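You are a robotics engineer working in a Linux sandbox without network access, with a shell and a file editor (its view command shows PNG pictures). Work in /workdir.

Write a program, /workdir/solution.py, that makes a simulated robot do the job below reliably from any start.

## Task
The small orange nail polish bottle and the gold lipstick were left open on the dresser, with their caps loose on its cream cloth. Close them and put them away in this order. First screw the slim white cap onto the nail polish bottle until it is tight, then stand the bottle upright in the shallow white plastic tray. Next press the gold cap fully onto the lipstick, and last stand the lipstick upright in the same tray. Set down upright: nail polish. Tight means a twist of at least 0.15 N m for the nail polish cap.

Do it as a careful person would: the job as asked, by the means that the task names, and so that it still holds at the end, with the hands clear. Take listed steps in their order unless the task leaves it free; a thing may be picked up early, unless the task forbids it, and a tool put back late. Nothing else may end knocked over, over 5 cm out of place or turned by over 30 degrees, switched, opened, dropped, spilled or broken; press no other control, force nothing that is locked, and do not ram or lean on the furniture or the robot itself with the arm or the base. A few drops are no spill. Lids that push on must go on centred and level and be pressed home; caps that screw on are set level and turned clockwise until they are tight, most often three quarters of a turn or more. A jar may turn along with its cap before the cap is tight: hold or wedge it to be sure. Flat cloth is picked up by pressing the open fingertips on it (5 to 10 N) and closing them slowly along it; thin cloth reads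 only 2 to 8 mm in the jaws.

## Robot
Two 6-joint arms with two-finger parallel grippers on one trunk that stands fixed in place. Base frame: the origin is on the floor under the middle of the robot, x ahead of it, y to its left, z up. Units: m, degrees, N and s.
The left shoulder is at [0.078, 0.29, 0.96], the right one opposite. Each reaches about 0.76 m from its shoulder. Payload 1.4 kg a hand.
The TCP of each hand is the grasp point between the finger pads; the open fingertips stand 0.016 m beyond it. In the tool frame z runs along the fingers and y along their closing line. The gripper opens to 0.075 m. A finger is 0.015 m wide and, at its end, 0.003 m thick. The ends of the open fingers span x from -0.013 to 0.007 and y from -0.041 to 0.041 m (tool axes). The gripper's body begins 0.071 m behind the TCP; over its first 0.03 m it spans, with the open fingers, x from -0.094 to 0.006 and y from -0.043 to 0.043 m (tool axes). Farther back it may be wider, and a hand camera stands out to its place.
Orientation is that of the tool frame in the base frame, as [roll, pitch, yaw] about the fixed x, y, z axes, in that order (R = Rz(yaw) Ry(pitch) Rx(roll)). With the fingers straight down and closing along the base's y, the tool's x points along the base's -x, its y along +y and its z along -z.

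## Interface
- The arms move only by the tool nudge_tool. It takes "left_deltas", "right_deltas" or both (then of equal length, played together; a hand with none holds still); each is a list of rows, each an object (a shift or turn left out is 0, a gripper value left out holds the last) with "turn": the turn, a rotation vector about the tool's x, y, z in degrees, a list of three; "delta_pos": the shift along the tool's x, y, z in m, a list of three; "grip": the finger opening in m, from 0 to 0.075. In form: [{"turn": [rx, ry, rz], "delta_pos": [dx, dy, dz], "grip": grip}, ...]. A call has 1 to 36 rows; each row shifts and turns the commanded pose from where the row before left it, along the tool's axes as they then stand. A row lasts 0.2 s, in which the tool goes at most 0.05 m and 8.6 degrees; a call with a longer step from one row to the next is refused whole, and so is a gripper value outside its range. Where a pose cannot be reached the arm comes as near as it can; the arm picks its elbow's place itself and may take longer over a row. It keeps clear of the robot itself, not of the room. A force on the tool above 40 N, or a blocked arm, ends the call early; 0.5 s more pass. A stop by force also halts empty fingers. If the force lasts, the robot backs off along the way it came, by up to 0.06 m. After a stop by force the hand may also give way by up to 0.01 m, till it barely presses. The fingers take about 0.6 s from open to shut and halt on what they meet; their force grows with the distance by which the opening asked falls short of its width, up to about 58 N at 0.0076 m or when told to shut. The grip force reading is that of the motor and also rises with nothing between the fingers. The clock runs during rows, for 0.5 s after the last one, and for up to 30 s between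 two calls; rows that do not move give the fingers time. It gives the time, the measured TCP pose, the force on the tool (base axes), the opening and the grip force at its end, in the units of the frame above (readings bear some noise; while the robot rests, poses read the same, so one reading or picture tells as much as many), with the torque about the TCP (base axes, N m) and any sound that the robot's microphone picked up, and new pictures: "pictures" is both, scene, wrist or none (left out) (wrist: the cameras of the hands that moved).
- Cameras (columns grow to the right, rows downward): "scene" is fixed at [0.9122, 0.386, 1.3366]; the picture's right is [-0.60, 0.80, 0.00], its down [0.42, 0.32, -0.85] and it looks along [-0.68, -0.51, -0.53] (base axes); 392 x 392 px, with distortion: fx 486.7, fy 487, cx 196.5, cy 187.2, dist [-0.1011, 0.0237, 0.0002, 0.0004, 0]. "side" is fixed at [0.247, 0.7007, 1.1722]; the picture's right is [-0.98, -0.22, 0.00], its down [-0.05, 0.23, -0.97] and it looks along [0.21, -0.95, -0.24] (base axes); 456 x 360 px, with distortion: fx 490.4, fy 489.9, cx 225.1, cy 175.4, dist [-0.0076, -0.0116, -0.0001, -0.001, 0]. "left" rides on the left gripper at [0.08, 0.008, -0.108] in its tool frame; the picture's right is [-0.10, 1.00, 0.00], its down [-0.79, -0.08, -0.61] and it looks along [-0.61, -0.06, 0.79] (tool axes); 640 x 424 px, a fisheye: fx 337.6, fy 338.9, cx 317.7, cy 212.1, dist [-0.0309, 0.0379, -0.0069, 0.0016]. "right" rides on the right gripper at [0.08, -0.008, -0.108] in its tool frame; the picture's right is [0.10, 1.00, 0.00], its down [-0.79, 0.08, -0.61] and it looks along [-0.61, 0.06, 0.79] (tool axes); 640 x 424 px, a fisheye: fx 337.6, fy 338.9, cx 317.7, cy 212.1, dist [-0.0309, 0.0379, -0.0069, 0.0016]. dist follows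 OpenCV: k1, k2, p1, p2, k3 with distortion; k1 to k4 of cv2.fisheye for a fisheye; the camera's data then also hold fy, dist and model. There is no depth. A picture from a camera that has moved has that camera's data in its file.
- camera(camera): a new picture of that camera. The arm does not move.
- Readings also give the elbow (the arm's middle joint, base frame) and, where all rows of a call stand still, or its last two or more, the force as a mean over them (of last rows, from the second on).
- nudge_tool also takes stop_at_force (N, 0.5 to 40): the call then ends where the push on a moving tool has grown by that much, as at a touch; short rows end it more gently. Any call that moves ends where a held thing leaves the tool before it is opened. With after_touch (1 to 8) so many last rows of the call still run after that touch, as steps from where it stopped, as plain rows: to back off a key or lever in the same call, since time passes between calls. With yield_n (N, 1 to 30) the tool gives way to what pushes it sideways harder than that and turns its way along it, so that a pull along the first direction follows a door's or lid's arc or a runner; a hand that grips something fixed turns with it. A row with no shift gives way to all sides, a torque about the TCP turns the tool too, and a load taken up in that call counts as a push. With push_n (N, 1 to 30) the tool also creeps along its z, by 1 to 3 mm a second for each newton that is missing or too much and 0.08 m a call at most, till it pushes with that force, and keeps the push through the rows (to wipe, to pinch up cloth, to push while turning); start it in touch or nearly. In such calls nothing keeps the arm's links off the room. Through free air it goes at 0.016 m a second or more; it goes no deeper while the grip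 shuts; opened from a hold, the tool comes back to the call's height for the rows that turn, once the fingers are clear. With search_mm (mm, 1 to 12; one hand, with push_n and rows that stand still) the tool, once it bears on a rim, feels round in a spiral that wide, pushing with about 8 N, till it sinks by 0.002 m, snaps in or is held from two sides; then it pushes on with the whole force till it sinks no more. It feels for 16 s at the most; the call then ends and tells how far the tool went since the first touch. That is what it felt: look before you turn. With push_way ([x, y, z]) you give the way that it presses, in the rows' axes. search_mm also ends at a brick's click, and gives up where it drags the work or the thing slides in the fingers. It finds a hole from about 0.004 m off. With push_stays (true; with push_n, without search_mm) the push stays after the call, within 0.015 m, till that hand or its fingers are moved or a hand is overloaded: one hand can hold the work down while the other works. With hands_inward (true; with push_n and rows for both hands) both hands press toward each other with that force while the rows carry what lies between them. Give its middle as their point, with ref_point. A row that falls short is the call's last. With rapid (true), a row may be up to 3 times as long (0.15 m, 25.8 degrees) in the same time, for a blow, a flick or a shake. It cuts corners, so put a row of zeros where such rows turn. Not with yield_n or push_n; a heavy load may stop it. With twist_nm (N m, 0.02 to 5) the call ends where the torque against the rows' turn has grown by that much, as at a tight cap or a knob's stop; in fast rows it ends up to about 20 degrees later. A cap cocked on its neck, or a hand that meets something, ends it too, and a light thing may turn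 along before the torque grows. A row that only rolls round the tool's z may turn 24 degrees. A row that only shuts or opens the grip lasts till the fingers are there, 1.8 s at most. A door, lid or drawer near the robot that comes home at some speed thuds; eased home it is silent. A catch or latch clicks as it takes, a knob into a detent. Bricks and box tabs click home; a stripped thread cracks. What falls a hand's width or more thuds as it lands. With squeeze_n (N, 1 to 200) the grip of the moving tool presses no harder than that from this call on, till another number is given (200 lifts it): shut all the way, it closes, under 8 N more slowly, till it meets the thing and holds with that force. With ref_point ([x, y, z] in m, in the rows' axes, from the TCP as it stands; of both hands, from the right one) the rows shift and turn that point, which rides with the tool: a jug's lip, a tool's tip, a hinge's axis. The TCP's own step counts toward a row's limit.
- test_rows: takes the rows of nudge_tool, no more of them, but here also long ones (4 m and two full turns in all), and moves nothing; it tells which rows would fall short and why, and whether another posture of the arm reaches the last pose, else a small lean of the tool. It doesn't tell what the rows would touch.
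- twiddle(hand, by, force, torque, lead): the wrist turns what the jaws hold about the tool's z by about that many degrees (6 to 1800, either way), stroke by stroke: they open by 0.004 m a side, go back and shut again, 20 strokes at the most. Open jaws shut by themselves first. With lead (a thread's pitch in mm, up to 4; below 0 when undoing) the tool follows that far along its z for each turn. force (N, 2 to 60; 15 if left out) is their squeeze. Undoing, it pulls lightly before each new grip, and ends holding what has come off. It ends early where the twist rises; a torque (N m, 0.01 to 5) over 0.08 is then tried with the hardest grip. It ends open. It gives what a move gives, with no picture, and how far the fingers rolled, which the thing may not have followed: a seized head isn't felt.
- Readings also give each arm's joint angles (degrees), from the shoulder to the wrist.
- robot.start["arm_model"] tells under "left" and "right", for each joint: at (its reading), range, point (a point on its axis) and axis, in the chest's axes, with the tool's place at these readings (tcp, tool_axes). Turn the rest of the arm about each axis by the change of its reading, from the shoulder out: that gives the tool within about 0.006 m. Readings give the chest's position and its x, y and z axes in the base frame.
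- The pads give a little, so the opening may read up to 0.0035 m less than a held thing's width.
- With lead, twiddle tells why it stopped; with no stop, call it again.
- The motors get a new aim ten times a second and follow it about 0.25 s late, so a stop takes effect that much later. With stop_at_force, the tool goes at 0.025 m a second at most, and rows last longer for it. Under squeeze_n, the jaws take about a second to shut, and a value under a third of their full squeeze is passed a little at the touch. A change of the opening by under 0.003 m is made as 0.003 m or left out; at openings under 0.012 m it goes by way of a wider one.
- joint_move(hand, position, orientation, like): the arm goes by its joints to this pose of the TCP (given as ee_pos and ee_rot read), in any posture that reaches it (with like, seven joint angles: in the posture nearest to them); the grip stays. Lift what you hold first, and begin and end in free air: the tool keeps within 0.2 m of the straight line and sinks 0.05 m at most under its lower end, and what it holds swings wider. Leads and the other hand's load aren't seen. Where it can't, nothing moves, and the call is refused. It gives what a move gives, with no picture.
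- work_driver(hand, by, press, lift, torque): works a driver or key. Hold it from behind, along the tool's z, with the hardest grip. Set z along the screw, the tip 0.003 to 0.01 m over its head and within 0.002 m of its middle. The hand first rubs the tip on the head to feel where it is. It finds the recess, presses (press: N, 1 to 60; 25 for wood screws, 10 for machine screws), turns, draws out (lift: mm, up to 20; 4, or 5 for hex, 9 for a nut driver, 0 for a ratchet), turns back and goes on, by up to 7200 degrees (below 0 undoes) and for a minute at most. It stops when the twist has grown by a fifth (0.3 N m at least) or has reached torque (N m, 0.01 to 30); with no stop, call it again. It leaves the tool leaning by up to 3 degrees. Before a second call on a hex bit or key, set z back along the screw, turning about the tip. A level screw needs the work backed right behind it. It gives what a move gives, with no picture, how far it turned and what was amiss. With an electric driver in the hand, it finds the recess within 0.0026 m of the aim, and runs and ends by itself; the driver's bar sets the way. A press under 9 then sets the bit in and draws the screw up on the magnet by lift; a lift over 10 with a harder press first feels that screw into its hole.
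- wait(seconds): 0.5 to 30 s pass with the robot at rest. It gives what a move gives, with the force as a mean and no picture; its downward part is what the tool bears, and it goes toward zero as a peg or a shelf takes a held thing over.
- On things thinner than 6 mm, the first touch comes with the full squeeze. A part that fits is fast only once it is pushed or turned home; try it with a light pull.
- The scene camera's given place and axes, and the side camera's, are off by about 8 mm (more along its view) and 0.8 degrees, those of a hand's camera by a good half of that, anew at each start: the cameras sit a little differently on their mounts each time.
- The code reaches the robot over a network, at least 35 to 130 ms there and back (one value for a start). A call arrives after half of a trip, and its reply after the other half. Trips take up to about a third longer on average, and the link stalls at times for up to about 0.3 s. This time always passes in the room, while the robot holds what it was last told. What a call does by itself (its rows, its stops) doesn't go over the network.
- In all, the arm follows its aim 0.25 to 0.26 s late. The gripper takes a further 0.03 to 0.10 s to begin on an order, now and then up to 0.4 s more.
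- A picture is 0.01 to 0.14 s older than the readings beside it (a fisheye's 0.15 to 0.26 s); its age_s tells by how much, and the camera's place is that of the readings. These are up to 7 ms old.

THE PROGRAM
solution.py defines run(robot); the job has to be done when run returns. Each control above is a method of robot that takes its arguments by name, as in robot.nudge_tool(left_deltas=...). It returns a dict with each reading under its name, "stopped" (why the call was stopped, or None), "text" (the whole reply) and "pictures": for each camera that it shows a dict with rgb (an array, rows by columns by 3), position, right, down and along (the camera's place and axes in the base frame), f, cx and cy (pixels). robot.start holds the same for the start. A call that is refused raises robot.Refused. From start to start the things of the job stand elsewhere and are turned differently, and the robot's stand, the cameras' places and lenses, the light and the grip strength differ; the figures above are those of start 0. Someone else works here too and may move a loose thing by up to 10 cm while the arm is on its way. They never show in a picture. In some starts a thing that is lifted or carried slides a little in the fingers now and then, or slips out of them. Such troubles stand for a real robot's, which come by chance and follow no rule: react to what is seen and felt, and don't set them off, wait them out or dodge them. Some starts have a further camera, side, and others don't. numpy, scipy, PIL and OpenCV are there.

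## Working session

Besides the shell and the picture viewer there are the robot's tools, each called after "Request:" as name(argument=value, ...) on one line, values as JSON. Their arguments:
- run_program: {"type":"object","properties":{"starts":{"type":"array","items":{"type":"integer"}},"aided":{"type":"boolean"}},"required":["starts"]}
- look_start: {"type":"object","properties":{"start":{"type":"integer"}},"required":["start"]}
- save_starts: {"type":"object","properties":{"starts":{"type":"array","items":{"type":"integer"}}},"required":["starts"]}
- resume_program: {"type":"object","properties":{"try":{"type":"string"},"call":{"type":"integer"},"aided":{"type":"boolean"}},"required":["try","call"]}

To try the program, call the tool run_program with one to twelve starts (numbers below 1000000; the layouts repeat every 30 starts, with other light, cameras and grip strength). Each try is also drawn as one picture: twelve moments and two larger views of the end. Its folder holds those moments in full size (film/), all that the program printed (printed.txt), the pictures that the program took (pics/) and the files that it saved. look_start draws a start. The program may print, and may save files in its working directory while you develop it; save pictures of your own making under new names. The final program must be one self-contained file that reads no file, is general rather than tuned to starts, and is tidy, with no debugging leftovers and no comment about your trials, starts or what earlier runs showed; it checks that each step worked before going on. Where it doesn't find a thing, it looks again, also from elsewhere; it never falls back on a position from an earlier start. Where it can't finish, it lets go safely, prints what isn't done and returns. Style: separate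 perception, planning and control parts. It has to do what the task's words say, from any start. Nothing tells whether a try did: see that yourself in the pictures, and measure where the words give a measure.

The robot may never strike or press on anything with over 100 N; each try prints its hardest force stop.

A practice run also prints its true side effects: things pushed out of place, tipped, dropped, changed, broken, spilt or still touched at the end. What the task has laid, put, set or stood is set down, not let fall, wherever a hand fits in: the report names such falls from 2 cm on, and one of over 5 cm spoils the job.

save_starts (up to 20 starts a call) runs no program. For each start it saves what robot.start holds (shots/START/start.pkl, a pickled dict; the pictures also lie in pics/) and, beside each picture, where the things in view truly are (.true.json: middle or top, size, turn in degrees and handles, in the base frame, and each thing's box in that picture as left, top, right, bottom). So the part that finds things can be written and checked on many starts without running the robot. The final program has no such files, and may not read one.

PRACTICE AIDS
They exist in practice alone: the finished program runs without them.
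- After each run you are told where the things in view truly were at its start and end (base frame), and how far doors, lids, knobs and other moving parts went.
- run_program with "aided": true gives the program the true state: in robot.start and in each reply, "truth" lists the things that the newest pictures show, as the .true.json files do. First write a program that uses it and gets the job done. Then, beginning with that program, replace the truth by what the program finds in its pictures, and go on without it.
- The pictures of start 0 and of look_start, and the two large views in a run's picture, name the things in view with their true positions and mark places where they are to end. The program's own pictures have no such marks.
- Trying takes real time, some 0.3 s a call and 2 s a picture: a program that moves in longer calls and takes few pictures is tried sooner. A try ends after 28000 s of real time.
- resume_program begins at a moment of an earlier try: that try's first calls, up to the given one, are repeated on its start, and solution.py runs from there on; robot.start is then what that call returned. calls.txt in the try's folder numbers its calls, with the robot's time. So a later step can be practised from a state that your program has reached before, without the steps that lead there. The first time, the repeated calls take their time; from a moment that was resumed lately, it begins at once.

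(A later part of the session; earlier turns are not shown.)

```bash
cd /workdir && cat src/4_planning.py src/5_control.py
```

```text
# =============================================================================
# Planning: room, routes and poses
# =============================================================================

# Balls (x, y, z, radius) round the wrist, the camera and its bar, in the tool frame.
HAND_BALLS = np.array([(-44, 0, z, 33) for z in range(-110, -260, -15)] + [(88, y, -118, 19) for y in (-9, 9)]
                      + [(x, 0, -118, 8) for x in range(0, 80, 8)]) * MM


def filled(corners):
    """Points all over a convex body, as balls of no size."""
    shares = np.linspace(0, 1, 13)[:, None, None, None]
    points = (corners[:, None] * shares + corners * (1 - shares)).reshape(-1, 3)
    points = np.r_[corners, points[np.unique(np.round(points / (8 * MM)), axis=0, return_index=True)[1]]]
    return np.c_[points, np.zeros(len(points))]


def hand_balls(opening):
    return np.vstack([HAND_BALLS] + [filled(corners) for corners in hand_corners(pose(), opening)])


def outside(*excesses):
    """Signed distance from a box, given by how much points exceed it in square directions."""
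    return np.linalg.norm(np.maximum(excesses, 0), axis=0) + np.minimum(np.max(excesses, axis=0), 0)


def backed(tool, distance):
    return tool @ pose([0, 0, -distance])


def hand_azimuth(tool):
    return azimuth_of(np.cross(tool[:3, 1], UP))


def down_the_axis(thing, height, azimuth):
    """The tool's pose with its fingers along a thing's axis, from above."""
    return pose(place(thing, UP * height), axes_along(thing[:3, 2]) @ hand_axes(azimuth, 0))


def held_upright(tool, thing, foot, azimuth):
    """Where a tool has to be, facing azimuth, for the thing that it holds to stand on foot."""
    tool = turned(tool, turn_between(thing[:3, 2], UP), thing[:3, 3])
    return shifted(turned(tool, UP * (azimuth - hand_azimuth(tool)), thing[:3, 3]), foot - thing[:3, 3])


class Room:
    """What one hand, with its load, can reach and has to keep clear of."""

    # The ornaments stand at the back of the dresser; the hands keep to a front strip of this depth.
    STRIP = 0.16

    def __init__(self, tracker, side, opening=None, ignore=(), other_tool=None):
        self.tracker, self.side, self.poses = tracker, side, tracker.poses()
        load, back, other = tracker.load(side), inverse(self.poses[side]), OTHER[side]
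        self.balls = np.vstack([hand_balls(tracker.openings[side] if opening is None else opening)]
                               + [filled(place(back @ self.poses[name], SOLIDS[name].corners())) for name in load])
        self.frames = {name: inverse(self.poses[name]) for name in tracker.things if name not in (*load, *ignore)}
        self.other = hand_balls(tracker.openings[other])
        self.other_tree = None if other in ignore else KDTree(
            place(self.poses[other] if other_tool is None else other_tool, self.other[:, :3]))
        self.strip = max([self.STRIP] + [self.inset(self.poses[name][:3, 3]) + 0.05
                                         for name in (*load, *ignore) if name in SOLIDS])

    def inset(self, point):
        """How far a point is behind the dresser's front edge."""
        return place(self.frames[FRONT], point)[0]

    def gaps(self, tool):
        """For each obstacle, the hand's distance from it in units of the wanted distance."""
        points, radii = place(tool, self.balls[:, :3]), self.balls[:, 3]
        for name, frame in self.frames.items():
            local = place(frame, points)
            x, y, z = local.T
            if name == FRONT:
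                yield (outside(-x - 6 * MM, z) - radii).min() / (8 * MM)
                yield (self.strip + 0.25 * z - x - radii).min() / (20 * MM)
            elif name == TRAY:
                yield (outside(np.abs(Tray.beyond_wall(local)) - 2 * MM, z - Tray.HEIGHT) - radii).min() / (18 * MM)
            else:
                yield (outside(np.hypot(x, y) - SOLIDS[name].radius, z - SOLIDS[name].height, -z) - radii).min() / (18 * MM)
        if self.other_tree is not None:
            distances, nearest = self.other_tree.query(points[::2])
            yield (distances - radii[::2] - self.other[nearest, 3] - 15 * MM).min() / (35 * MM)

    def crowding(self, tool):
        """0 with room all round, 1 or more where the hand would touch something."""
        return sum(max(0, 1 - gap) ** 2 for gap in self.gaps(tool))

    def joints_for(self, tool, margin=0.0):
        return self.tracker.joints_for(self.side, tool, self.tracker.joints[self.side], margin)

    def reaches(self, *tools):
        return all(self.joints_for(tool, 4 * DEG)[1] < 0.3 * MM for tool in tools)

    def best(self, options, purpose, suits=lambda tool: True):
        """Of some (cost, tool pose, further poses), the pose in reach with the least cost and crowding."""
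        least, choice = np.inf, None
        for cost, *tools in sorted(options, key=lambda option: option[0]):
            if cost >= least:
                break
            cost += max(map(self.crowding, tools))
            if cost < least and self.reaches(*tools) and suits(tools[0]):
                least, choice = cost, tools[0]
        if choice is None:
            raise Trouble(f"the {self.side} hand finds no way to {purpose}")
        return choice

    def route(self, goal):
        """Postures that lead to goal, lifted as far as it takes to keep clear."""
        def cost(postures):
            tools = [self.tracker.tool_at(self.side, a + share * (b - a)) for a, b in zip(postures, postures[1:])
                     for share in np.linspace(0, 1, int(np.abs(b - a).max() / (2.5 * DEG)) + 3)]
            steps = [np.linalg.norm(difference(a, b) * [1, 1, 1, 0.1, 0.1, 0.1]) for a, b in zip(tools, tools[1:])]
            return sum(step * (1 + 40 * self.crowding(tool)) for step, tool in zip(steps, tools))

        ends = self.poses[self.side], goal
        first, last = self.tracker.joints[self.side], self.joints_for(goal)[0]
        routes = [[first, last]]
        for rise in (0, 0.025, 0.05, 0.09):
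            top = max(end[2, 3] for end in ends) + rise
            routes.append([first] + [self.joints_for(shifted(end, UP * (top - end[2, 3])))[0]
                                     for end in ends if top > end[2, 3]] + [last])
        return min(routes, key=cost)[1:]


class Planner(Room):
    """Chooses one hand's poses for the steps of the job."""

    TURNS = np.array([0, -12, 12, -24, 24, -36, 36, -50, 50]) * DEG
    STAND_OFF = 0.05

    def outward(self, point):
        """The azimuth from the shoulder to a point."""
        return azimuth_of(point - self.tracker.arms[self.side].base)

    @property
    def inward(self):
        """The azimuth from the dresser's front to its back."""
        return azimuth_of(self.poses[FRONT][:3, 0])

    def rest(self):
        base = self.tracker.arms[self.side].base
        return pose(base * [1, 0.8, 1] + [0.21, 0, 0.1], hand_axes(0, 0))

    def overlooks(self):
        """Poses from which the camera overlooks the space in front of the robot."""
        rows = {LEFT: [(0.47, -25, 0.99, -30, 27), (0.47, -12, 0.95, -25, 35), (0.47, -38, 0.97, -50, 25),
                       (0.48, -30, 0.95, -20, 35), (0.52, -5, 0.96, -45, 40), (0.42, -25, 0.98, -35, 15)],
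                RIGHT: [(0.36, 33, 0.98, 40, 20), (0.33, 45, 1.0, 30, 5)]}[self.side]
        foot = self.tracker.arms[self.side].base * [1, 1, 0]
        return [pose(foot + heading(bearing * DEG) * radius + UP * height, hand_axes(azimuth * DEG, pitch * DEG))
                for radius, bearing, height, azimuth, pitch in rows]

    def watch(self, point, azimuth, distance, height, pitch):
        """A pose about so far from a point and above it, with a free view of it."""
        def sees(tool):
            eye = place(tool, self.tracker.mounts[self.side][:3, 3])
            return not any(SOLIDS.get(name, Tray).hides(place(frame, [point]), place(frame, eye))[0]
                           for name, frame in self.frames.items()
                           if name != FRONT and np.linalg.norm(place(frame, point)[:2]) > 0.02)

        options = [(0.3 * abs(turn) + 2 * (farther + higher),
                    pose(point - heading(azimuth + turn) * (distance + farther) + UP * (height + higher),
                         hand_axes(azimuth + turn, pitch)))
                   for turn in self.TURNS for farther in (0, 0.015, 0.03, 0.05, 0.08) for higher in (0, 0.02, 0.04, 0.07)]
        return self.best(options, "watch the other hand", sees)

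    def grasp(self, name, height, pitch, then_to=None):
        """A pose that takes a standing thing at this height, and that can go on to the point then_to."""
        point, options = place(self.poses[name], UP * height), []
        for turn in self.TURNS:
            for more in np.arange(-20 * DEG, 62 * DEG - pitch, 4 * DEG):
                tool = pose(point, hand_axes(self.outward(point) + turn, max(0, pitch + more)))
                options.append((0.3 * (abs(turn) + abs(more)), tool, backed(tool, self.STAND_OFF), shifted(tool, UP * 0.03)))
        return self.best(options, f"take the {name}", lambda tool: then_to is None or self.reaches(
            pose(then_to, rotation(UP * (self.outward(then_to) - hand_azimuth(tool))) @ tool[:3, :3])))

    def bring(self, name, feet, rise=0.03):
        """A pose in which the held thing stands upright on one of the (cost, point) feet."""
        options = []
        for cost, foot in feet:
            for turn in self.TURNS:
                tool = held_upright(self.poses[self.side], self.poses[name], foot, self.outward(foot) + turn)
                options.append((cost + 0.3 * abs(turn), shifted(tool, UP * 0.01), tool, shifted(tool, UP * rise)))
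        return shifted(self.best(options, f"bring the {name} to its place"), -UP * 0.01)

    def level_grasp(self):
        """A pose that holds the bottle low and from the side, which leaves its cap to the other hand."""
        options = []
        for turn in self.TURNS * 0.8:
            azimuth = self.inward - 15 * DEG + turn
            tool = backed(pose(place(self.poses[BOTTLE], UP * 0.014), hand_axes(azimuth, 85 * DEG)), 0.007)
            options.append((0.3 * abs(turn), tool, backed(tool, self.STAND_OFF)))
        return self.best(options, "hold the bottle")

    def screwing_pose(self):
        """Where to hold the bottle, low over the tray, so that the other hand can turn the cap."""
        other = Planner(self.tracker, OTHER[self.side])
        seat, options = inverse(self.poses[self.side]) @ self.poses[WHITE_CAP], []
        for along in np.array([0, -0.025, 0.025, -0.05, 0.05]):
            for across in (-0.02, 0, 0.02):
                foot = place(self.poses[TRAY], [along, across, Tray.HEIGHT + 0.02])
                lean = np.cross(heading(other.outward(foot)), UP)
                for turn in self.TURNS[:5]:
                    tool = held_upright(self.poses[self.side], self.poses[BOTTLE], foot, self.inward - 12 * DEG + turn)
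                    options += [(abs(along) + 0.2 * abs(turn) + 0.5 * tilt, turned(tool, lean * tilt, foot))
                                for tilt in np.array([0, 8, 16, 24, 32]) * DEG]
        return self.best(options, "offer the cap", lambda tool: other.reaches(
            *(down_the_axis(tool @ seat, height, hand_azimuth(tool) + roll * DEG)
              for height, roll in ((0.06, 90), (0.025, 45), (0.025, 0)))))

    def tray_feet(self, name):
        """(cost, point) places on the tray's floor: the bottle goes to the right end, the lipstick to the left."""
        tray = self.poses[TRAY]
        end = np.sign(tray[1, 0]) * (1 if name == LIPSTICK else -1)
        return [(5 * np.hypot(along - 0.035, across), place(tray, [end * along, across, Tray.FLOOR]))
                for along in (0.05, 0.035, 0.02, 0, -0.02, -0.035, -0.05) for across in (-0.015, 0, 0.015)]

    def cloth_feet(self, inset):
        """(cost, point) places on the cloth beside the tray, about so far from the front edge and near the shoulder."""
        front, base = self.poses[FRONT], self.tracker.arms[self.side].base
        feet = [place(front, [inset + deeper, along, 0]) for along in np.arange(-0.2, 0.2, 0.02) for deeper in (0, 0.015)]
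        return [(3 * np.linalg.norm(foot - base), np.r_[foot[:2], self.tracker.table_height]) for foot in feet
                if Tray.beyond_wall(place(self.frames[TRAY], foot)) > 0.06 and foot[1] > self.poses[TRAY][1, 3]
                and all(np.linalg.norm(place(self.frames[name], foot)) > 0.07 for name in SOLIDS if name in self.frames)]


# =============================================================================
# Control: moving soft, sticky joints to true poses
# =============================================================================

class Friction:
    """Learns how far each joint trails its command: a sag, plus a slack against the way it goes."""

    def __init__(self):
        self.lag = np.c_[np.zeros(6), [0.2, 0.8, 0.5, 0.35, 0.3, 0.2]] * DEG
        self.doubt = np.tile(np.diag([0.2, 0.12]) ** 2, (6, 1, 1)) * DEG ** 2

    def lead(self, way):
        return self.lag[:, 0] + self.lag[:, 1] * way

    def learn(self, way, shortfall, travel):
        self.doubt[:, 0, 0] += (0.04 * DEG) ** 2 + (0.01 * travel) ** 2
        self.doubt[:, 1, 1] += (0.02 * DEG) ** 2
        noise = np.array([0.06, 0.12, 0.2, 0.2, 0.08, 0.06]) * DEG
        for j in np.flatnonzero(way):
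            row = np.array([1, way[j]])
            gain = self.doubt[j] @ row / (row @ self.doubt[j] @ row + noise[j] ** 2)
            self.lag[j] += gain * np.clip(shortfall[j], -3 * noise[j], 3 * noise[j])
            self.doubt[j] -= np.outer(gain, row @ self.doubt[j])


class Hand:
    """One arm. Its joints stick, so the command leads each one by what its friction takes."""

    OPEN = 0.075
    STIFFNESS = np.array([80, 73, 73, 10, 10, 10])  # N m per radian
    MOST_LEAD = 18 * DEG

    def __init__(self, robot, tracker, side):
        self.robot, self.tracker, self.side, self.arm = robot, tracker, side, tracker.arms[side]
        self.aim, self.friction = read_pose(robot.start, side), Friction()
        self.reply = robot.start

    @property
    def pose(self):
        return self.tracker[self.side]

    @property
    def joints(self):
        return self.tracker.joints[self.side]

    @property
    def opening(self):
        return self.tracker.openings[self.side]

    def call(self, control, **arguments):
        self.reply = getattr(self.robot, control)(**arguments)
        self.tracker.read(self.reply)
        return self.reply

    def send(self, aims, grip=None, **options):
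        """Command the tool along these poses (as the robot reads them), one row each."""
        rows = []
        for aim in aims:
            for step in line(self.aim, aim, 45 * MM, 8 * DEG):
                change = inverse(self.aim) @ step
                shift, turn = np.round(change[:3, 3], 4), np.round(rotation_vector(change[:3, :3]) / DEG, 1)
                rows.append({"delta_pos": shift.tolist(), "turn": turn.tolist()})
                self.aim = self.aim @ offset(np.r_[shift, turn * DEG])
        if grip is not None:
            rows[0]["grip"] = float(grip)
        for first in range(0, len(rows), 36):
            if self.call("nudge_tool", **{self.side + "_deltas": rows[first:first + 36]}, **options)["stopped"]:
                self.aim = read_pose(self.reply, self.side)
                raise Trouble(self.reply["stopped"])

    def follow(self, path, learn=True):
        """Take the joints along a list of readings."""
        path, way, aims = np.array([self.joints] + list(path)), np.zeros(6), []
        for k in range(len(path) - 1):
            ahead = path[min(k + 3, len(path) - 1)] - path[k]
            way = np.where(np.abs(ahead) > 0.03 * DEG, np.sign(ahead), way)
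            aims += [q + self.friction.lead(way) for q in path[k + (k > 0):k + 2]]
        self.send([self.arm.forward(q) for q in aims + aims[-1:]])
        if learn:
            self.friction.learn(way, path[-1] - self.joints, np.abs(path[-1] - path[0]).max())

    def joint_path(self, poses):
        path = [self.joints]
        for goal in poses:
            q, miss = self.tracker.joints_for(self.side, goal, path[-1])
            if miss > 1 * MM:
                raise Trouble(f"the {self.side} hand cannot reach {np.round(goal[:3, 3], 3)}")
            path.append(q)
        return path[1:]

    def slide(self, goal, step=10 * MM):
        """Move the tool straight to a true pose."""
        self.follow(self.joint_path(line(self.pose, goal, step, step / (4 * MM) * DEG)))

    def settle(self, goal, step=10 * MM, within=0.7 * MM, tries=3):
        """Move straight to a true pose and work off what is left."""
        for _ in range(tries):
            self.slide(goal, step)
            left = difference(self.pose, goal)
            if np.linalg.norm(left[:3]) < within and np.linalg.norm(left[3:]) < within / (1 * MM) * DEG:
                break

    def sink(self, goal, fall, lift_first=True):
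        """Go down evenly by fall, ending at goal. The same stroke repeats within some tenths of a millimetre."""
        heights = np.linspace(fall, 0, int(fall / MM) + 1)
        path = self.joint_path([shifted(goal, UP * h) for h in heights])
        run = (path[-1] - path[0]) / fall
        way = np.where(np.abs(run) > 0.02 * DEG / MM, np.sign(run), 0)
        aims = [path[0] + self.friction.lead(-way)] * (2 * lift_first)
        aims += [q + self.friction.lead(way) for q in path + path[-1:]]
        self.send([self.arm.forward(q) for q in aims])

    def travel(self, postures, speed=5 * DEG):
        """Move the joints from posture to posture, starting and ending gently."""
        path = [self.joints]
        for q in postures:
            count = int(1.3 * np.abs((q - path[-1]) * [1.5, 1.5, 1, 1, 1, 1]).max() / speed) + 2
            shares = 0.5 - 0.5 * np.cos(np.pi * np.arange(1, count + 1) / count)
            path += list(path[-1] + shares[:, None] * (q - path[-1]))
        self.follow(path[1:])

    def grip(self, opening, squeeze=200):
        self.send([self.aim], grip=opening, squeeze_n=squeeze)
        return self.opening

    def roll(self, start, first, last):
        """Roll about the z axis of the pose start, from one angle to another."""
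        angles = np.linspace(first, last, int(abs(last - first) / (6 * DEG)) + 2)[1:]
        self.follow(self.joint_path([start @ pose(axes=rotation(UP * angle)) for angle in angles]), learn=False)

    def press(self, goal, most):
        """Press straight down at goal, harder and harder up to most (N); tell whether something snapped.

        The joints are springs, so a force comes from leading each by its share of it.
        """
        def bear(forces):
            self.send([self.arm.forward(q + give * force) for force in [*forces, forces[-1]]])
            return self.reply.get("heard") in ("snap", "click")

        q = self.joint_path([goal])[0]
        give = self.arm.jacobian(q)[2] / -self.STIFFNESS
        most, force, snapped = min(most, self.MOST_LEAD / np.abs(give).max()), 0, False
        while force < most and not snapped:
            forces = np.minimum(force + np.arange(1, 4), most)
            snapped, force = bear(forces), forces[-1]
        bear(np.linspace(force, 0, int(force / 1.5)))
        return snapped
```

```bash
cd /workdir && cat src/6_job.py; cat dev.py x.py build.py
```

```text
# =============================================================================
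# The job
# =============================================================================

class Skills:
    """Looking for things, taking them and setting them down, each checked by eye."""

    def __init__(self, robot):
        self.tracker = Tracker(robot.start)
        self.eyes = Eyes(robot, self.tracker)
        self.left, self.right = self.hands = [Hand(robot, self.tracker, side) for side in (LEFT, RIGHT)]

    def plan(self, hand, **options):
        return Planner(self.tracker, hand.side, **options)

    def with_riders(self, name):
        return [name] + self.tracker.load(name)

    def holder(self, name):
        return next((hand for hand in self.hands if name in self.tracker.load(hand.side)), None)

    def go(self, hand, goal, **options):
        hand.travel(self.plan(hand, **options).route(goal))

    def rest(self, hand):
        goal = self.plan(hand).rest()
        if np.linalg.norm(difference(hand.pose, goal)[:3]) > 0.03:
            self.go(hand, goal)

    def survey(self):
        """Find all things, the tray and the dresser's front edge, and learn the errors of both arms."""
        eyes, tracker = self.eyes, self.tracker
        for count, goal in enumerate(self.plan(self.left).overlooks() * 2, 1):
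            self.go(self.left, goal)
            eyes.look(LEFT)
            for name in SOLIDS:
                if eyes.missed[name]:
                    eyes.find(name)
            if count >= 4 and tracker.solids:
                if TRAY not in tracker.things:
                    eyes.find_tray(4)
                if FRONT not in tracker.things:
                    eyes.find_front()
            missing = [name for name in (*SOLIDS, TRAY, FRONT) if name not in tracker.things]
            if not missing:
                self.go(self.right, self.plan(self.right).overlooks()[0])
                eyes.look(RIGHT)
                return
        raise Trouble("cannot find the " + " and the ".join(missing))

    def locate(self, *names):
        """Look for those of the things that were not where they were last expected."""
        eyes = self.eyes
        if any(eyes.missed[name] for name in names):
            eyes.views = []
            self.rest(self.right)
        for goal in self.plan(self.left).overlooks():
            if any(eyes.missed[name] for name in names):
                self.go(self.left, goal)
                eyes.look(LEFT)
                for name in SOLIDS:
                    if eyes.missed[name] and self.tracker.carrier(name) == TABLE:
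                        eyes.find(name)
        for name in names:
            if eyes.missed[name]:
                raise Trouble(f"cannot find the {name}")

    def confirm(self, name, *hands):
        """Check with these hands' cameras that a thing is where it is expected."""
        if not any([name in self.eyes.look(hand.side) for hand in hands]):
            self.eyes.missed[name] += 1
            raise Trouble(f"the {name} is not where it was")
        self.eyes.missed[name] = 0

    def take(self, hand, name, tool, opening, squeeze, watcher=None):
        """Close in on a standing thing by eye and grip it; tool is the planned pose."""
        tracker, watcher = self.tracker, watcher or hand
        grasp = inverse(tracker[name]) @ tool
        hand.grip(opening)
        self.go(hand, shifted(backed(tool, Planner.STAND_OFF), UP * 0.015))
        for distance, step in ((0.03, 10 * MM), (0, 5 * MM)):
            self.confirm(name, watcher)
            hand.settle(backed(tracker[name] @ grasp, distance), step, 1 * MM, 2)
        self.confirm(name, watcher)
        if np.linalg.norm(difference(hand.pose, tracker[name] @ grasp)[:3]) > 1.2 * MM:
            hand.settle(tracker[name] @ grasp, 5 * MM, 1 * MM)
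        width = 2 * SOLIDS[name].radius_at(grasp[2, 3])
        if abs(hand.grip(0, squeeze) - width) > 5 * MM:
            raise Trouble(f"the fingers missed the {name}")
        tracker.pinch(name, hand.side)
        self.confirm(name, watcher)

    def pick(self, hand, name, height, pitch, squeeze, then_to=None):
        self.locate(name)
        opening = 2 * SOLIDS[name].radius + 0.022
        tool = self.plan(hand, opening=opening, ignore=self.with_riders(name)).grasp(name, height, pitch, then_to)
        self.take(hand, name, tool, opening, squeeze)

    def release(self, hand):
        """Open the fingers and draw them back."""
        hand.grip(min(hand.opening + 0.022, Hand.OPEN))
        hand.slide(shifted(backed(hand.pose, 0.04), UP * 0.005))

    def set_down(self, hand, name, feet):
        """Stand the held thing on the best of the (cost, point) feet, and let go when it is felt to stand."""
        tracker = self.tracker
        tool = self.plan(hand).bring(name, feet)
        foot, azimuth = (tool @ inverse(hand.pose) @ tracker[name])[:3, 3], hand_azimuth(tool)
        self.go(hand, shifted(tool, UP * 0.02))
        self.confirm(name, hand)
        hand.settle(held_upright(hand.pose, tracker[name], foot + UP * 0.012, azimuth), 5 * MM, 1.5 * MM, 2)
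        goal = hand.pose
        for fall in (0.016, 0.004, 0.004, 0.004):
            goal = shifted(goal, -UP * fall)
            hand.sink(goal, fall, lift_first=False)
            if hand.pose[2, 3] - goal[2, 3] > 3 * MM:
                break
        else:
            raise Trouble(f"the {name} finds nothing to stand on")
        tracker.seat(name, TABLE, foot[2] - tracker.table_height, spread(2, 2, 0, 0, 0, 0))
        tracker.loosen(name, spread(0, 0, 1.5, 0, 0, 0))
        self.release(hand)
        self.confirm(name, hand)


class Fitting:
    """Lowers the cap in the left hand onto a narrow neck while both cameras watch.

    The arm is coarser than the fit, but a stroke repeats well. So each stroke is
    rehearsed just above the neck and trimmed, and only then carried through.
    """

    # Aims (forward, left) round the neck's middle in mm, against the cameras' own errors.
    AIMS = [(0, 0), (0, 0), (-0.6, 0), (0.6, 0), (-1.1, 0), (1.1, 0), (0, 0.5), (0, -0.5),
            (-0.6, 0.5), (0.6, -0.5), (-0.6, -0.5), (0.6, 0.5), (-1.6, 0), (1.6, 0)]

    def __init__(self, skills, cap, base, azimuth):
        self.eyes, self.tracker, self.hand = skills.eyes, skills.tracker, skills.left
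        self.cap, self.base, self.azimuth, self.trim, self.goal = cap, base, azimuth, np.zeros(3), None

    @property
    def gap(self):
        """From the base's foot to the cap's mouth."""
        poses = self.tracker.poses()
        return poses[self.cap][:3, 3] - poses[self.base][:3, 3]

    def look(self):
        seen = [name for side in (LEFT, RIGHT) for name in self.eyes.look(side, (self.base, self.cap))]
        for name in (self.base, self.cap):
            self.eyes.missed[name] = int(name not in seen)
        for name in {self.base, self.cap} - set(seen):
            raise Trouble(f"the {name} is not where it was")

    def rehearse(self, gap, stroke, within):
        for count in range(7):
            foot = self.tracker[self.base][:3, 3] + gap + self.trim
            self.goal = held_upright(self.hand.pose, self.tracker[self.cap], foot, self.azimuth)
            self.hand.sink(self.goal, stroke)
            if not count:
                self.look()
            miss = self.gap - gap
            self.trim -= 0.6 * np.clip(miss, -3 * MM, 3 * MM)
            if np.linalg.norm(miss[:2]) < within and abs(miss[2]) < 1.5 * MM:
                break

    def lower(self, height):
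        """Carry the last stroke on until the cap's mouth would be at this height."""
        fall = self.gap[2] - height
        self.goal = shifted(self.goal, -UP * fall)
        self.hand.sink(self.goal, fall, lift_first=False)

    def enter(self, rim, stroke):
        """Get the cap's mouth past a rim at this height."""
        for aim in self.AIMS:
            self.rehearse(rotation(UP * self.azimuth) @ [*aim, 2.5] * MM + UP * rim, stroke, 0.45 * MM)
            self.lower(rim - 4.5 * MM)
            self.tracker.loosen(self.base, spread(1, 1, 0.1, 1, 1, 0))
            self.look()
            if self.gap[2] < rim - 2 * MM:
                return
            self.tracker.seat(self.base, TABLE, 0, spread(0.5, 0.5, 0, 0, 0, 0))
        raise Trouble(f"the {self.cap} does not go onto the {self.base}")


class Job(Skills):
    """The steps of the job, in their order."""

    CAP_SET_ON, CAP_SCREWED_ON = 0.0394, 0.036
    SLEEVE_RIM, CAP_RESTING, CAP_SNAPPED = 0.0495, 0.0275, 0.0263
    TIGHT = 0.2  # N m, with a margin for the readings' noise

    def __init__(self, robot):
        super().__init__(robot)
        self.steps = [("find the things", self.survey),
                      ("set the white cap on the nail polish", self.cap_bottle),
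                      ("screw the white cap tight", self.screw),
                      ("stand the nail polish in the tray", self.stow_bottle),
                      ("set the gold cap on the lipstick", self.cap_lipstick),
                      ("press the gold cap home", self.press),
                      ("stand the lipstick in the tray", self.stow_lipstick)]

    def bring_cap(self, cap, base, rim):
        """Hold the cap over its base, with the right camera looking on from the side."""
        self.locate(base)
        foot = self.tracker[base][:3, 3]
        above = foot + UP * (SOLIDS[base].height + 0.015)
        tool = self.plan(self.left, ignore=(base, RIGHT)).bring(cap, [(0, above)], 0.01)
        azimuth = hand_azimuth(tool)
        self.go(self.right, self.plan(self.right, other_tool=tool, ignore=[cap]).watch(
            foot + UP * rim, azimuth + 75 * DEG, 0.1, 0.04, 48 * DEG))
        self.eyes.look(RIGHT)
        self.go(self.left, tool)
        fitting = Fitting(self, cap, base, azimuth)
        self.tracker.loosen(cap, spread(1, 1, 1, 2, 2, 0))
        fitting.look()
        return fitting

    def cap_bottle(self):
        tracker, neck = self.tracker, SOLIDS[BOTTLE].height
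        if not self.holder(WHITE_CAP):
            self.pick(self.left, WHITE_CAP, 0.023, 42 * DEG, 20, place(tracker[BOTTLE], UP * 0.09))
        self.bring_cap(WHITE_CAP, BOTTLE, neck).enter(neck, 12 * MM)
        tracker.seat(BOTTLE, TABLE, 0, spread(1, 1, 0, 0, 0, 0))
        tracker.put(WHITE_CAP, BOTTLE, shifted(tracker[BOTTLE], UP * self.CAP_SET_ON), spread(0.1, 0.1, 1, 0.3, 0.3, 0.1))
        self.release(self.left)
        self.confirm(WHITE_CAP, self.left, self.right)

    def twist(self, readings):
        """The twist between the hands about the bottle's axis (N m), as a mean of so many readings."""
        replies = [self.right.reply] + [self.right.call("wait", seconds=0.5) for _ in range(readings - 1)]
        return np.mean([np.subtract(reply["right_torque"], reply["left_torque"]) / 2 for reply in replies], axis=0) \
            @ self.tracker[BOTTLE][:3, 2]

    def screw(self):
        """Hold the bottle in the left hand and turn the cap with the right, a quarter turn at a time."""
        tracker, left, right = self.tracker, self.left, self.right
        if not self.holder(BOTTLE):
            self.locate(BOTTLE)
            tool = self.plan(left, opening=0.052, ignore=(BOTTLE, WHITE_CAP, RIGHT)).level_grasp()
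            self.go(right, self.plan(right, other_tool=shifted(tool, UP * 0.05)).watch(
                place(tracker[BOTTLE], UP * 0.035), hand_azimuth(tool) + 100 * DEG, 0.12, 0.07, 45 * DEG))
            self.take(left, BOTTLE, tool, 0.052, 50, watcher=right)
        tool = self.plan(left, ignore=[RIGHT]).screwing_pose()
        azimuth = hand_azimuth(tool) + 90 * DEG
        right.grip(0.03)
        self.go(right, pose(tool[:3, 3] + UP * 0.14 - heading(azimuth) * 0.06, hand_axes(azimuth, 20 * DEG)))
        self.go(left, tool)
        left.settle(tool, within=2 * MM, tries=1)
        self.confirm(BOTTLE, right)
        right.settle(down_the_axis(tracker[WHITE_CAP], 0.057, azimuth), within=1.5 * MM, tries=2)
        for _ in range(10):
            self.confirm(WHITE_CAP, right)
            right.settle(down_the_axis(tracker[WHITE_CAP], 0.025, azimuth), 5 * MM, 1 * MM)
            if right.grip(0, 32) < 0.009:
                raise Trouble("the fingers missed the white cap")
            start = right.pose
            for angle in np.arange(1, 7) * 15 * DEG:
                right.roll(start, angle - 15 * DEG, angle)
                if self.twist(1) > 0.6 * self.TIGHT and self.twist(5) > self.TIGHT:
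                    return
            right.grip(0.03)
            right.roll(start, 90 * DEG, 0)
            tracker.loosen(WHITE_CAP, spread(0, 0, 1, 0, 0, 0))
            tracker.loosen(BOTTLE, spread(1, 1, 1, 2, 2, 0))
        raise Trouble("the white cap does not get tight")

    def stow(self, name, hand, watcher):
        """Stand the held thing in the tray, which is looked for anew with both cameras."""
        for turn in np.array([0, 25, -25]) * DEG:
            middle = self.tracker[TRAY][:3, 3]
            tool = self.plan(hand, ignore=[watcher.side]).bring(name, self.plan(hand).tray_feet(name))
            planner = self.plan(watcher, other_tool=shifted(tool, UP * 0.03))
            self.go(watcher, planner.watch(middle + UP * Tray.HEIGHT, planner.outward(middle) + turn, 0.13, 0.12, 30 * DEG))
            self.eyes.look(watcher.side)
            if self.eyes.find_tray(1 + (turn != 0)):
                return self.set_down(hand, name, self.plan(hand).tray_feet(name))
        raise Trouble("cannot find the tray")

    def stow_bottle(self):
        tracker, left, right = self.tracker, self.left, self.right
        if self.holder(BOTTLE) is left:
            right.grip(0.03)
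            right.slide(backed(right.pose, 0.035))
            bottle = tracker[BOTTLE]
            left.settle(held_upright(left.pose, bottle, bottle[:3, 3], hand_azimuth(left.pose)), within=2 * MM, tries=1)
            planner = self.plan(right, opening=0.036, ignore=(BOTTLE, WHITE_CAP, LEFT))
            tool = planner.grasp(WHITE_CAP, 0.022, 0, place(tracker[TRAY], UP * 0.07))
            grasp = inverse(tracker[BOTTLE]) @ tool
            right.settle(backed(tool, 0.035), within=2 * MM, tries=1)
            tracker.loosen(BOTTLE, spread(1, 1, 1, 2, 2, 0))
            self.confirm(BOTTLE, right)
            right.settle(tracker[BOTTLE] @ grasp, 5 * MM, 1 * MM)
            if right.grip(0, 30) < 0.009:
                raise Trouble("the fingers missed the white cap")
            tracker.hand_over(BOTTLE, RIGHT, spread(1.5, 1.5, 1, 2, 2, 0.1))
            self.release(left)
            self.confirm(BOTTLE, right)
        left.grip(Hand.OPEN)
        self.stow(BOTTLE, right, left)

    def cap_lipstick(self):
        tracker = self.tracker
        self.right.grip(Hand.OPEN)
        if not self.holder(GOLD_CAP):
            self.pick(self.left, GOLD_CAP, 0.034, 40 * DEG, 50, place(tracker[LIPSTICK], UP * 0.125))
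        fitting = self.bring_cap(GOLD_CAP, LIPSTICK, self.SLEEVE_RIM)
        fitting.rehearse(UP * (SOLIDS[LIPSTICK].height + 3 * MM), 8 * MM, 0.8 * MM)
        fitting.lower(self.SLEEVE_RIM + 7 * MM)
        fitting.enter(self.SLEEVE_RIM, 6 * MM)
        fitting.lower(self.CAP_RESTING - 2 * MM)
        fitting.look()
        if fitting.gap[2] > self.CAP_RESTING + 4 * MM:
            raise Trouble("the gold cap sticks on the sleeve")

    def press(self):
        tracker, left = self.tracker, self.left
        aside = (tracker[LIPSTICK] - tracker[GOLD_CAP])[:3, 3] * [1, 1, 0]
        if not left.press(shifted(left.pose, aside), 33):
            raise Trouble("the gold cap does not snap on")
        cap, lipstick = tracker[GOLD_CAP], tracker[GOLD_CAP] @ pose(-UP * self.CAP_SNAPPED)
        tracker.put(LIPSTICK, LEFT, lipstick, spread(1.5, 1.5, 1.5, 2, 2, 0.1))
        tracker.put(GOLD_CAP, LIPSTICK, cap, spread(0.1, 0.1, 0.5, 0.1, 0.1, 0.1))

    def stow_lipstick(self):
        self.stow(LIPSTICK, self.left, self.right)

    def regroup(self):
        """After a mishap: see what the hands still hold and get them clear."""
        for hand in self.hands:
            if hand.opening < 0.006:
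                for name in self.tracker.load(hand.side)[:1]:
                    self.tracker.seat(name, TABLE, 0, spread(2, 2, 0, 0, 0, 0))
                    self.eyes.missed[name] = 1
            if self.tracker.load(hand.side):
                hand.slide(shifted(hand.pose, UP * 0.03))
            elif hand.pose[2, 3] < self.tracker.table_height + 0.1:
                self.release(hand)

    def run(self):
        troubles = 0
        while self.steps and troubles < 3:
            try:
                self.steps[0][1]()
                self.steps.pop(0)
                troubles = 0
            except Trouble as trouble:
                print(f"Trying to {self.steps[0][0]}: {trouble}")
                troubles += 1
                self.regroup()
        for hand in self.hands[::-1]:
            self.rest(hand)
        print("Not done: " + "; ".join(words for words, _ in self.steps) if self.steps else "Done.")


def run(robot):
    Job(robot).run()


# ---------------------------------------------------------------- dev harness
import pickle, os, time, traceback, copy, sys
np.set_printoptions(precision=2, suppress=True, linewidth=200)
TN = {BOTTLE: 'nail polish', WHITE_CAP: 'nail polish cap', LIPSTICK: 'lipstick', GOLD_CAP: 'lipstick cap'}
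SN = {BOTTLE: 'B', WHITE_CAP: 'W', LIPSTICK: 'L', GOLD_CAP: 'G'}
def log(*a):
    with open('trace.txt', 'a') as f: print(f'[{R.n}]', *a, file=f)
class Logged:
    def __init__(s, robot):
        s.r = robot; s.start = robot.start; s.Refused = robot.Refused; s.log = []; s.truth = {}; s.n = 0; s.note(None, {}, robot.start)
    def note(s, name, kw, o):
        for t in o.get('truth') or []: s.truth[t['name'] + ('_top' if 'top' in t else '')] = dict(t, n=s.n)
        e = dict(o); e['pictures'] = {k: {a: b for a, b in p.items() if a != 'rgb'} for k, p in (o.get('pictures') or {}).items()}
        s.log.append((s.n, name, kw, e))
        if s.n and (o.get('heard') or o.get('stopped')): log('!!', o.get('heard'), o.get('stopped'))
    def __getattr__(s, name):
        if name.startswith('__') or name == 'r': raise AttributeError(name)
        f = getattr(s.r, name)
        def g(**kw):
            s.n += 1; o = f(**kw); s.note(name, kw, o); return o
        return g
    def __getstate__(s): return {k: v for k, v in s.__dict__.items() if k not in ('r', 'Refused', 'start')}
    def __setstate__(s, d): s.__dict__.update(d)
    def save(s): pickle.dump(s.log, open('log.pkl', 'wb'))
class _P(pickle.Pickler):
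    def persistent_id(s, o):
        if isinstance(o, type) and globals().get(o.__name__) is o and o.__module__ == __name__: return o.__name__
class _U(pickle.Unpickler):
    def persistent_load(s, n): return globals()[n]
def checkpoint(job):
    v, job.eyes.views = job.eyes.views, []
    _P(open(f'ck_{R.n}.pkl', 'wb'), 2).dump((R, job)); job.eyes.views = v
def P(p): return '(%.0f %.0f %.0f az%.0f p%.0f)' % (*(p[:3, 3] * 1e3), hand_azimuth(p) / DEG, np.degrees(np.arccos(-p[2, 2])))
def tell(h, tag='', goal=None):
    o = h.reply; s = h.side
    e = '' if goal is None else 'err %s' % (difference(goal, h.pose)[:3] * 1e3).round(1)
    log(f"{s[0]} {tag} t{o['t']} {P(h.pose)} {e} F{o[s+'_ft_force']} w{o[s+'_width']}")
def wrap(cls, name, after=None, before=None):
    f = getattr(cls, name, None) if isinstance(cls, type) else cls.get(name)
    if f is None: return
    def g(*a, **k):
        if before: before(*a, **k)
        r = f(*a, **k)
        if after: after(r, *a, **k)
        return r
    g.__name__ = name
    setattr(cls, name, g) if isinstance(cls, type) else cls.__setitem__(name, g)
def _things(m, T, view, names):
    Q = T.poses(); out = []
    for n in names:
        t = R.truth.get(TN[n]); c = place(Q[n], UP * SOLIDS[n].height / 2)
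        out.append(SN[n] + ('(-)' if n not in m else '(%.2f) %s/%.0f' % (m[n], ' '.join('%.0f' % x for x in c * 1e3), np.degrees(np.arccos(min(1, Q[n][2, 2])))) + ('' if t is None or t['n'] != R.n else ' d%s/%s' % (','.join('%.0f' % x for x in (c - t['centre']) * 1e3), t['tilt']))))
    log('   see', view.side[0], '; '.join(out))
wrap(Tracker, 'follow', _things)
wrap(Tracker, 'view', before=lambda T, side, p: R.log[-1][3].__setitem__('tracker', {k: copy.deepcopy(v) for k, v in T.__dict__.items() if k != 'arms'}))
wrap(Hand, 'settle', lambda r, h, g, *a, **k: tell(h, 'settle', g))
wrap(Hand, 'grip', lambda r, h, *a, **k: tell(h, 'grip'))
wrap(Hand, 'press', lambda r, h, *a, **k: log('press', r, 'Fz', [e[3]['left_ft_force'][2] for e in R.log[-4:]]))
wrap(Hand, 'sink', lambda r, h, g, fall, lift_first=True: lift_first or tell(h, 'sink', g))
wrap(Skills, 'go', lambda r, j, h, g, **k: tell(h, 'go', g))
wrap(Room, 'best', lambda r, room, o, purpose, *a: log('   plan', room.side[0], purpose, P(r), 'crowd %.2f' % room.crowding(r), np.array(list(room.gaps(r))).round(1)))
def _route(r, room, goal):
    ps = [room.tracker.joints[room.side]] + r
    g = np.array([list(room.gaps(room.tracker.tool_at(room.side, a + s * (b - a)))) for a, b in zip(ps, ps[1:]) for s in np.linspace(0.1, 0.9, 7)])
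    if g.size and g.min() < 0.6: log('   route', len(r), g.min(axis=0).round(1), list(room.frames))
wrap(Room, 'route', _route)
wrap(globals(), 'search', lambda r, v, name, *a: log('   search', SN[name], len(v), '%.2f' % r[1], None if r[0] is None else r[0][:3, 3] * 1e3))
def _tray(r, v, *a):
    t = R.truth.get('pod tray'); log('   tray', len(v), '%.2f' % r[1], None if r[0] is None else (r[0][:3, 3] * 1e3).round(), t and (t['centre'], t['n']))
wrap(globals(), 'find_tray', _tray)
wrap(globals(), 'find_hem', lambda r, v, *a: log('   hem %.2f' % r[1], azimuth_of(r[0][:3, 0]) / DEG))
_gap = lambda f: (rotation(-UP * f.azimuth) @ f.gap * 1e3).round(2)
wrap(Fitting, 'rehearse', lambda r, f, gap, *a: log('rehearsed', SN[f.cap], (rotation(-UP * f.azimuth) @ gap * 1e3).round(1), _gap(f), 'trim', (f.trim * 1e3).round(1)))
wrap(Fitting, 'lower', lambda r, f, h: log('lowered', SN[f.cap], _gap(f)))
wrap(Fitting, 'look', lambda r, f: log('   gap', _gap(f)))
wrap(Job, 'twist', lambda r, j, n: log('twist', n, '%.2f' % r, j.right.reply['right_torque'][2], j.right.reply['left_torque'][2], j.right.opening))
def _step(name):
    def f(j, *a, **k):
        log('==', name, 'cpu %.0f' % time.process_time()); checkpoint(j); R.save()
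        if name == 'regroup' and STOP_AT_TROUBLE: R.camera(camera=LEFT); R.camera(camera=RIGHT); raise SystemError('stop at trouble')
    return f
for _n in ('survey', 'cap_bottle', 'screw', 'stow_bottle', 'cap_lipstick', 'press', 'stow_lipstick', 'regroup'): wrap(Job, _n, before=_step(_n))
STOP_AT_TROUBLE = False
RESUME = None
def run(robot):
    global R
    if RESUME:
        R, job = _U(open('/workdir/runs/' + RESUME, 'rb')).load(); R.r = robot; R.Refused = robot.Refused; R.start = robot.start
    else:
        R = Logged(robot); job = Job(R)
    try: job.run()
    except Exception: print(traceback.format_exc()[-700:])
    R.save(); print('calls', R.n, 'cpu %.0f' % time.process_time())
STOP_AT_TROUBLE=True
_om=outline_match
def outline_match(o,name,sh): return _om(o,name,sh)+(0.35 if name==WHITE_CAP and R.n>10 else 0)
import sys,glob
src=''.join(open(f).read() for f in sorted(glob.glob('src/[0-9]_*.py')))
for extra in sys.argv[1:]: src+=open(extra).read()
open('solution.py','w').write(src.rstrip()+'\n')
compile(src,'solution.py','exec')
print(len(src.splitlines()),'lines')
```

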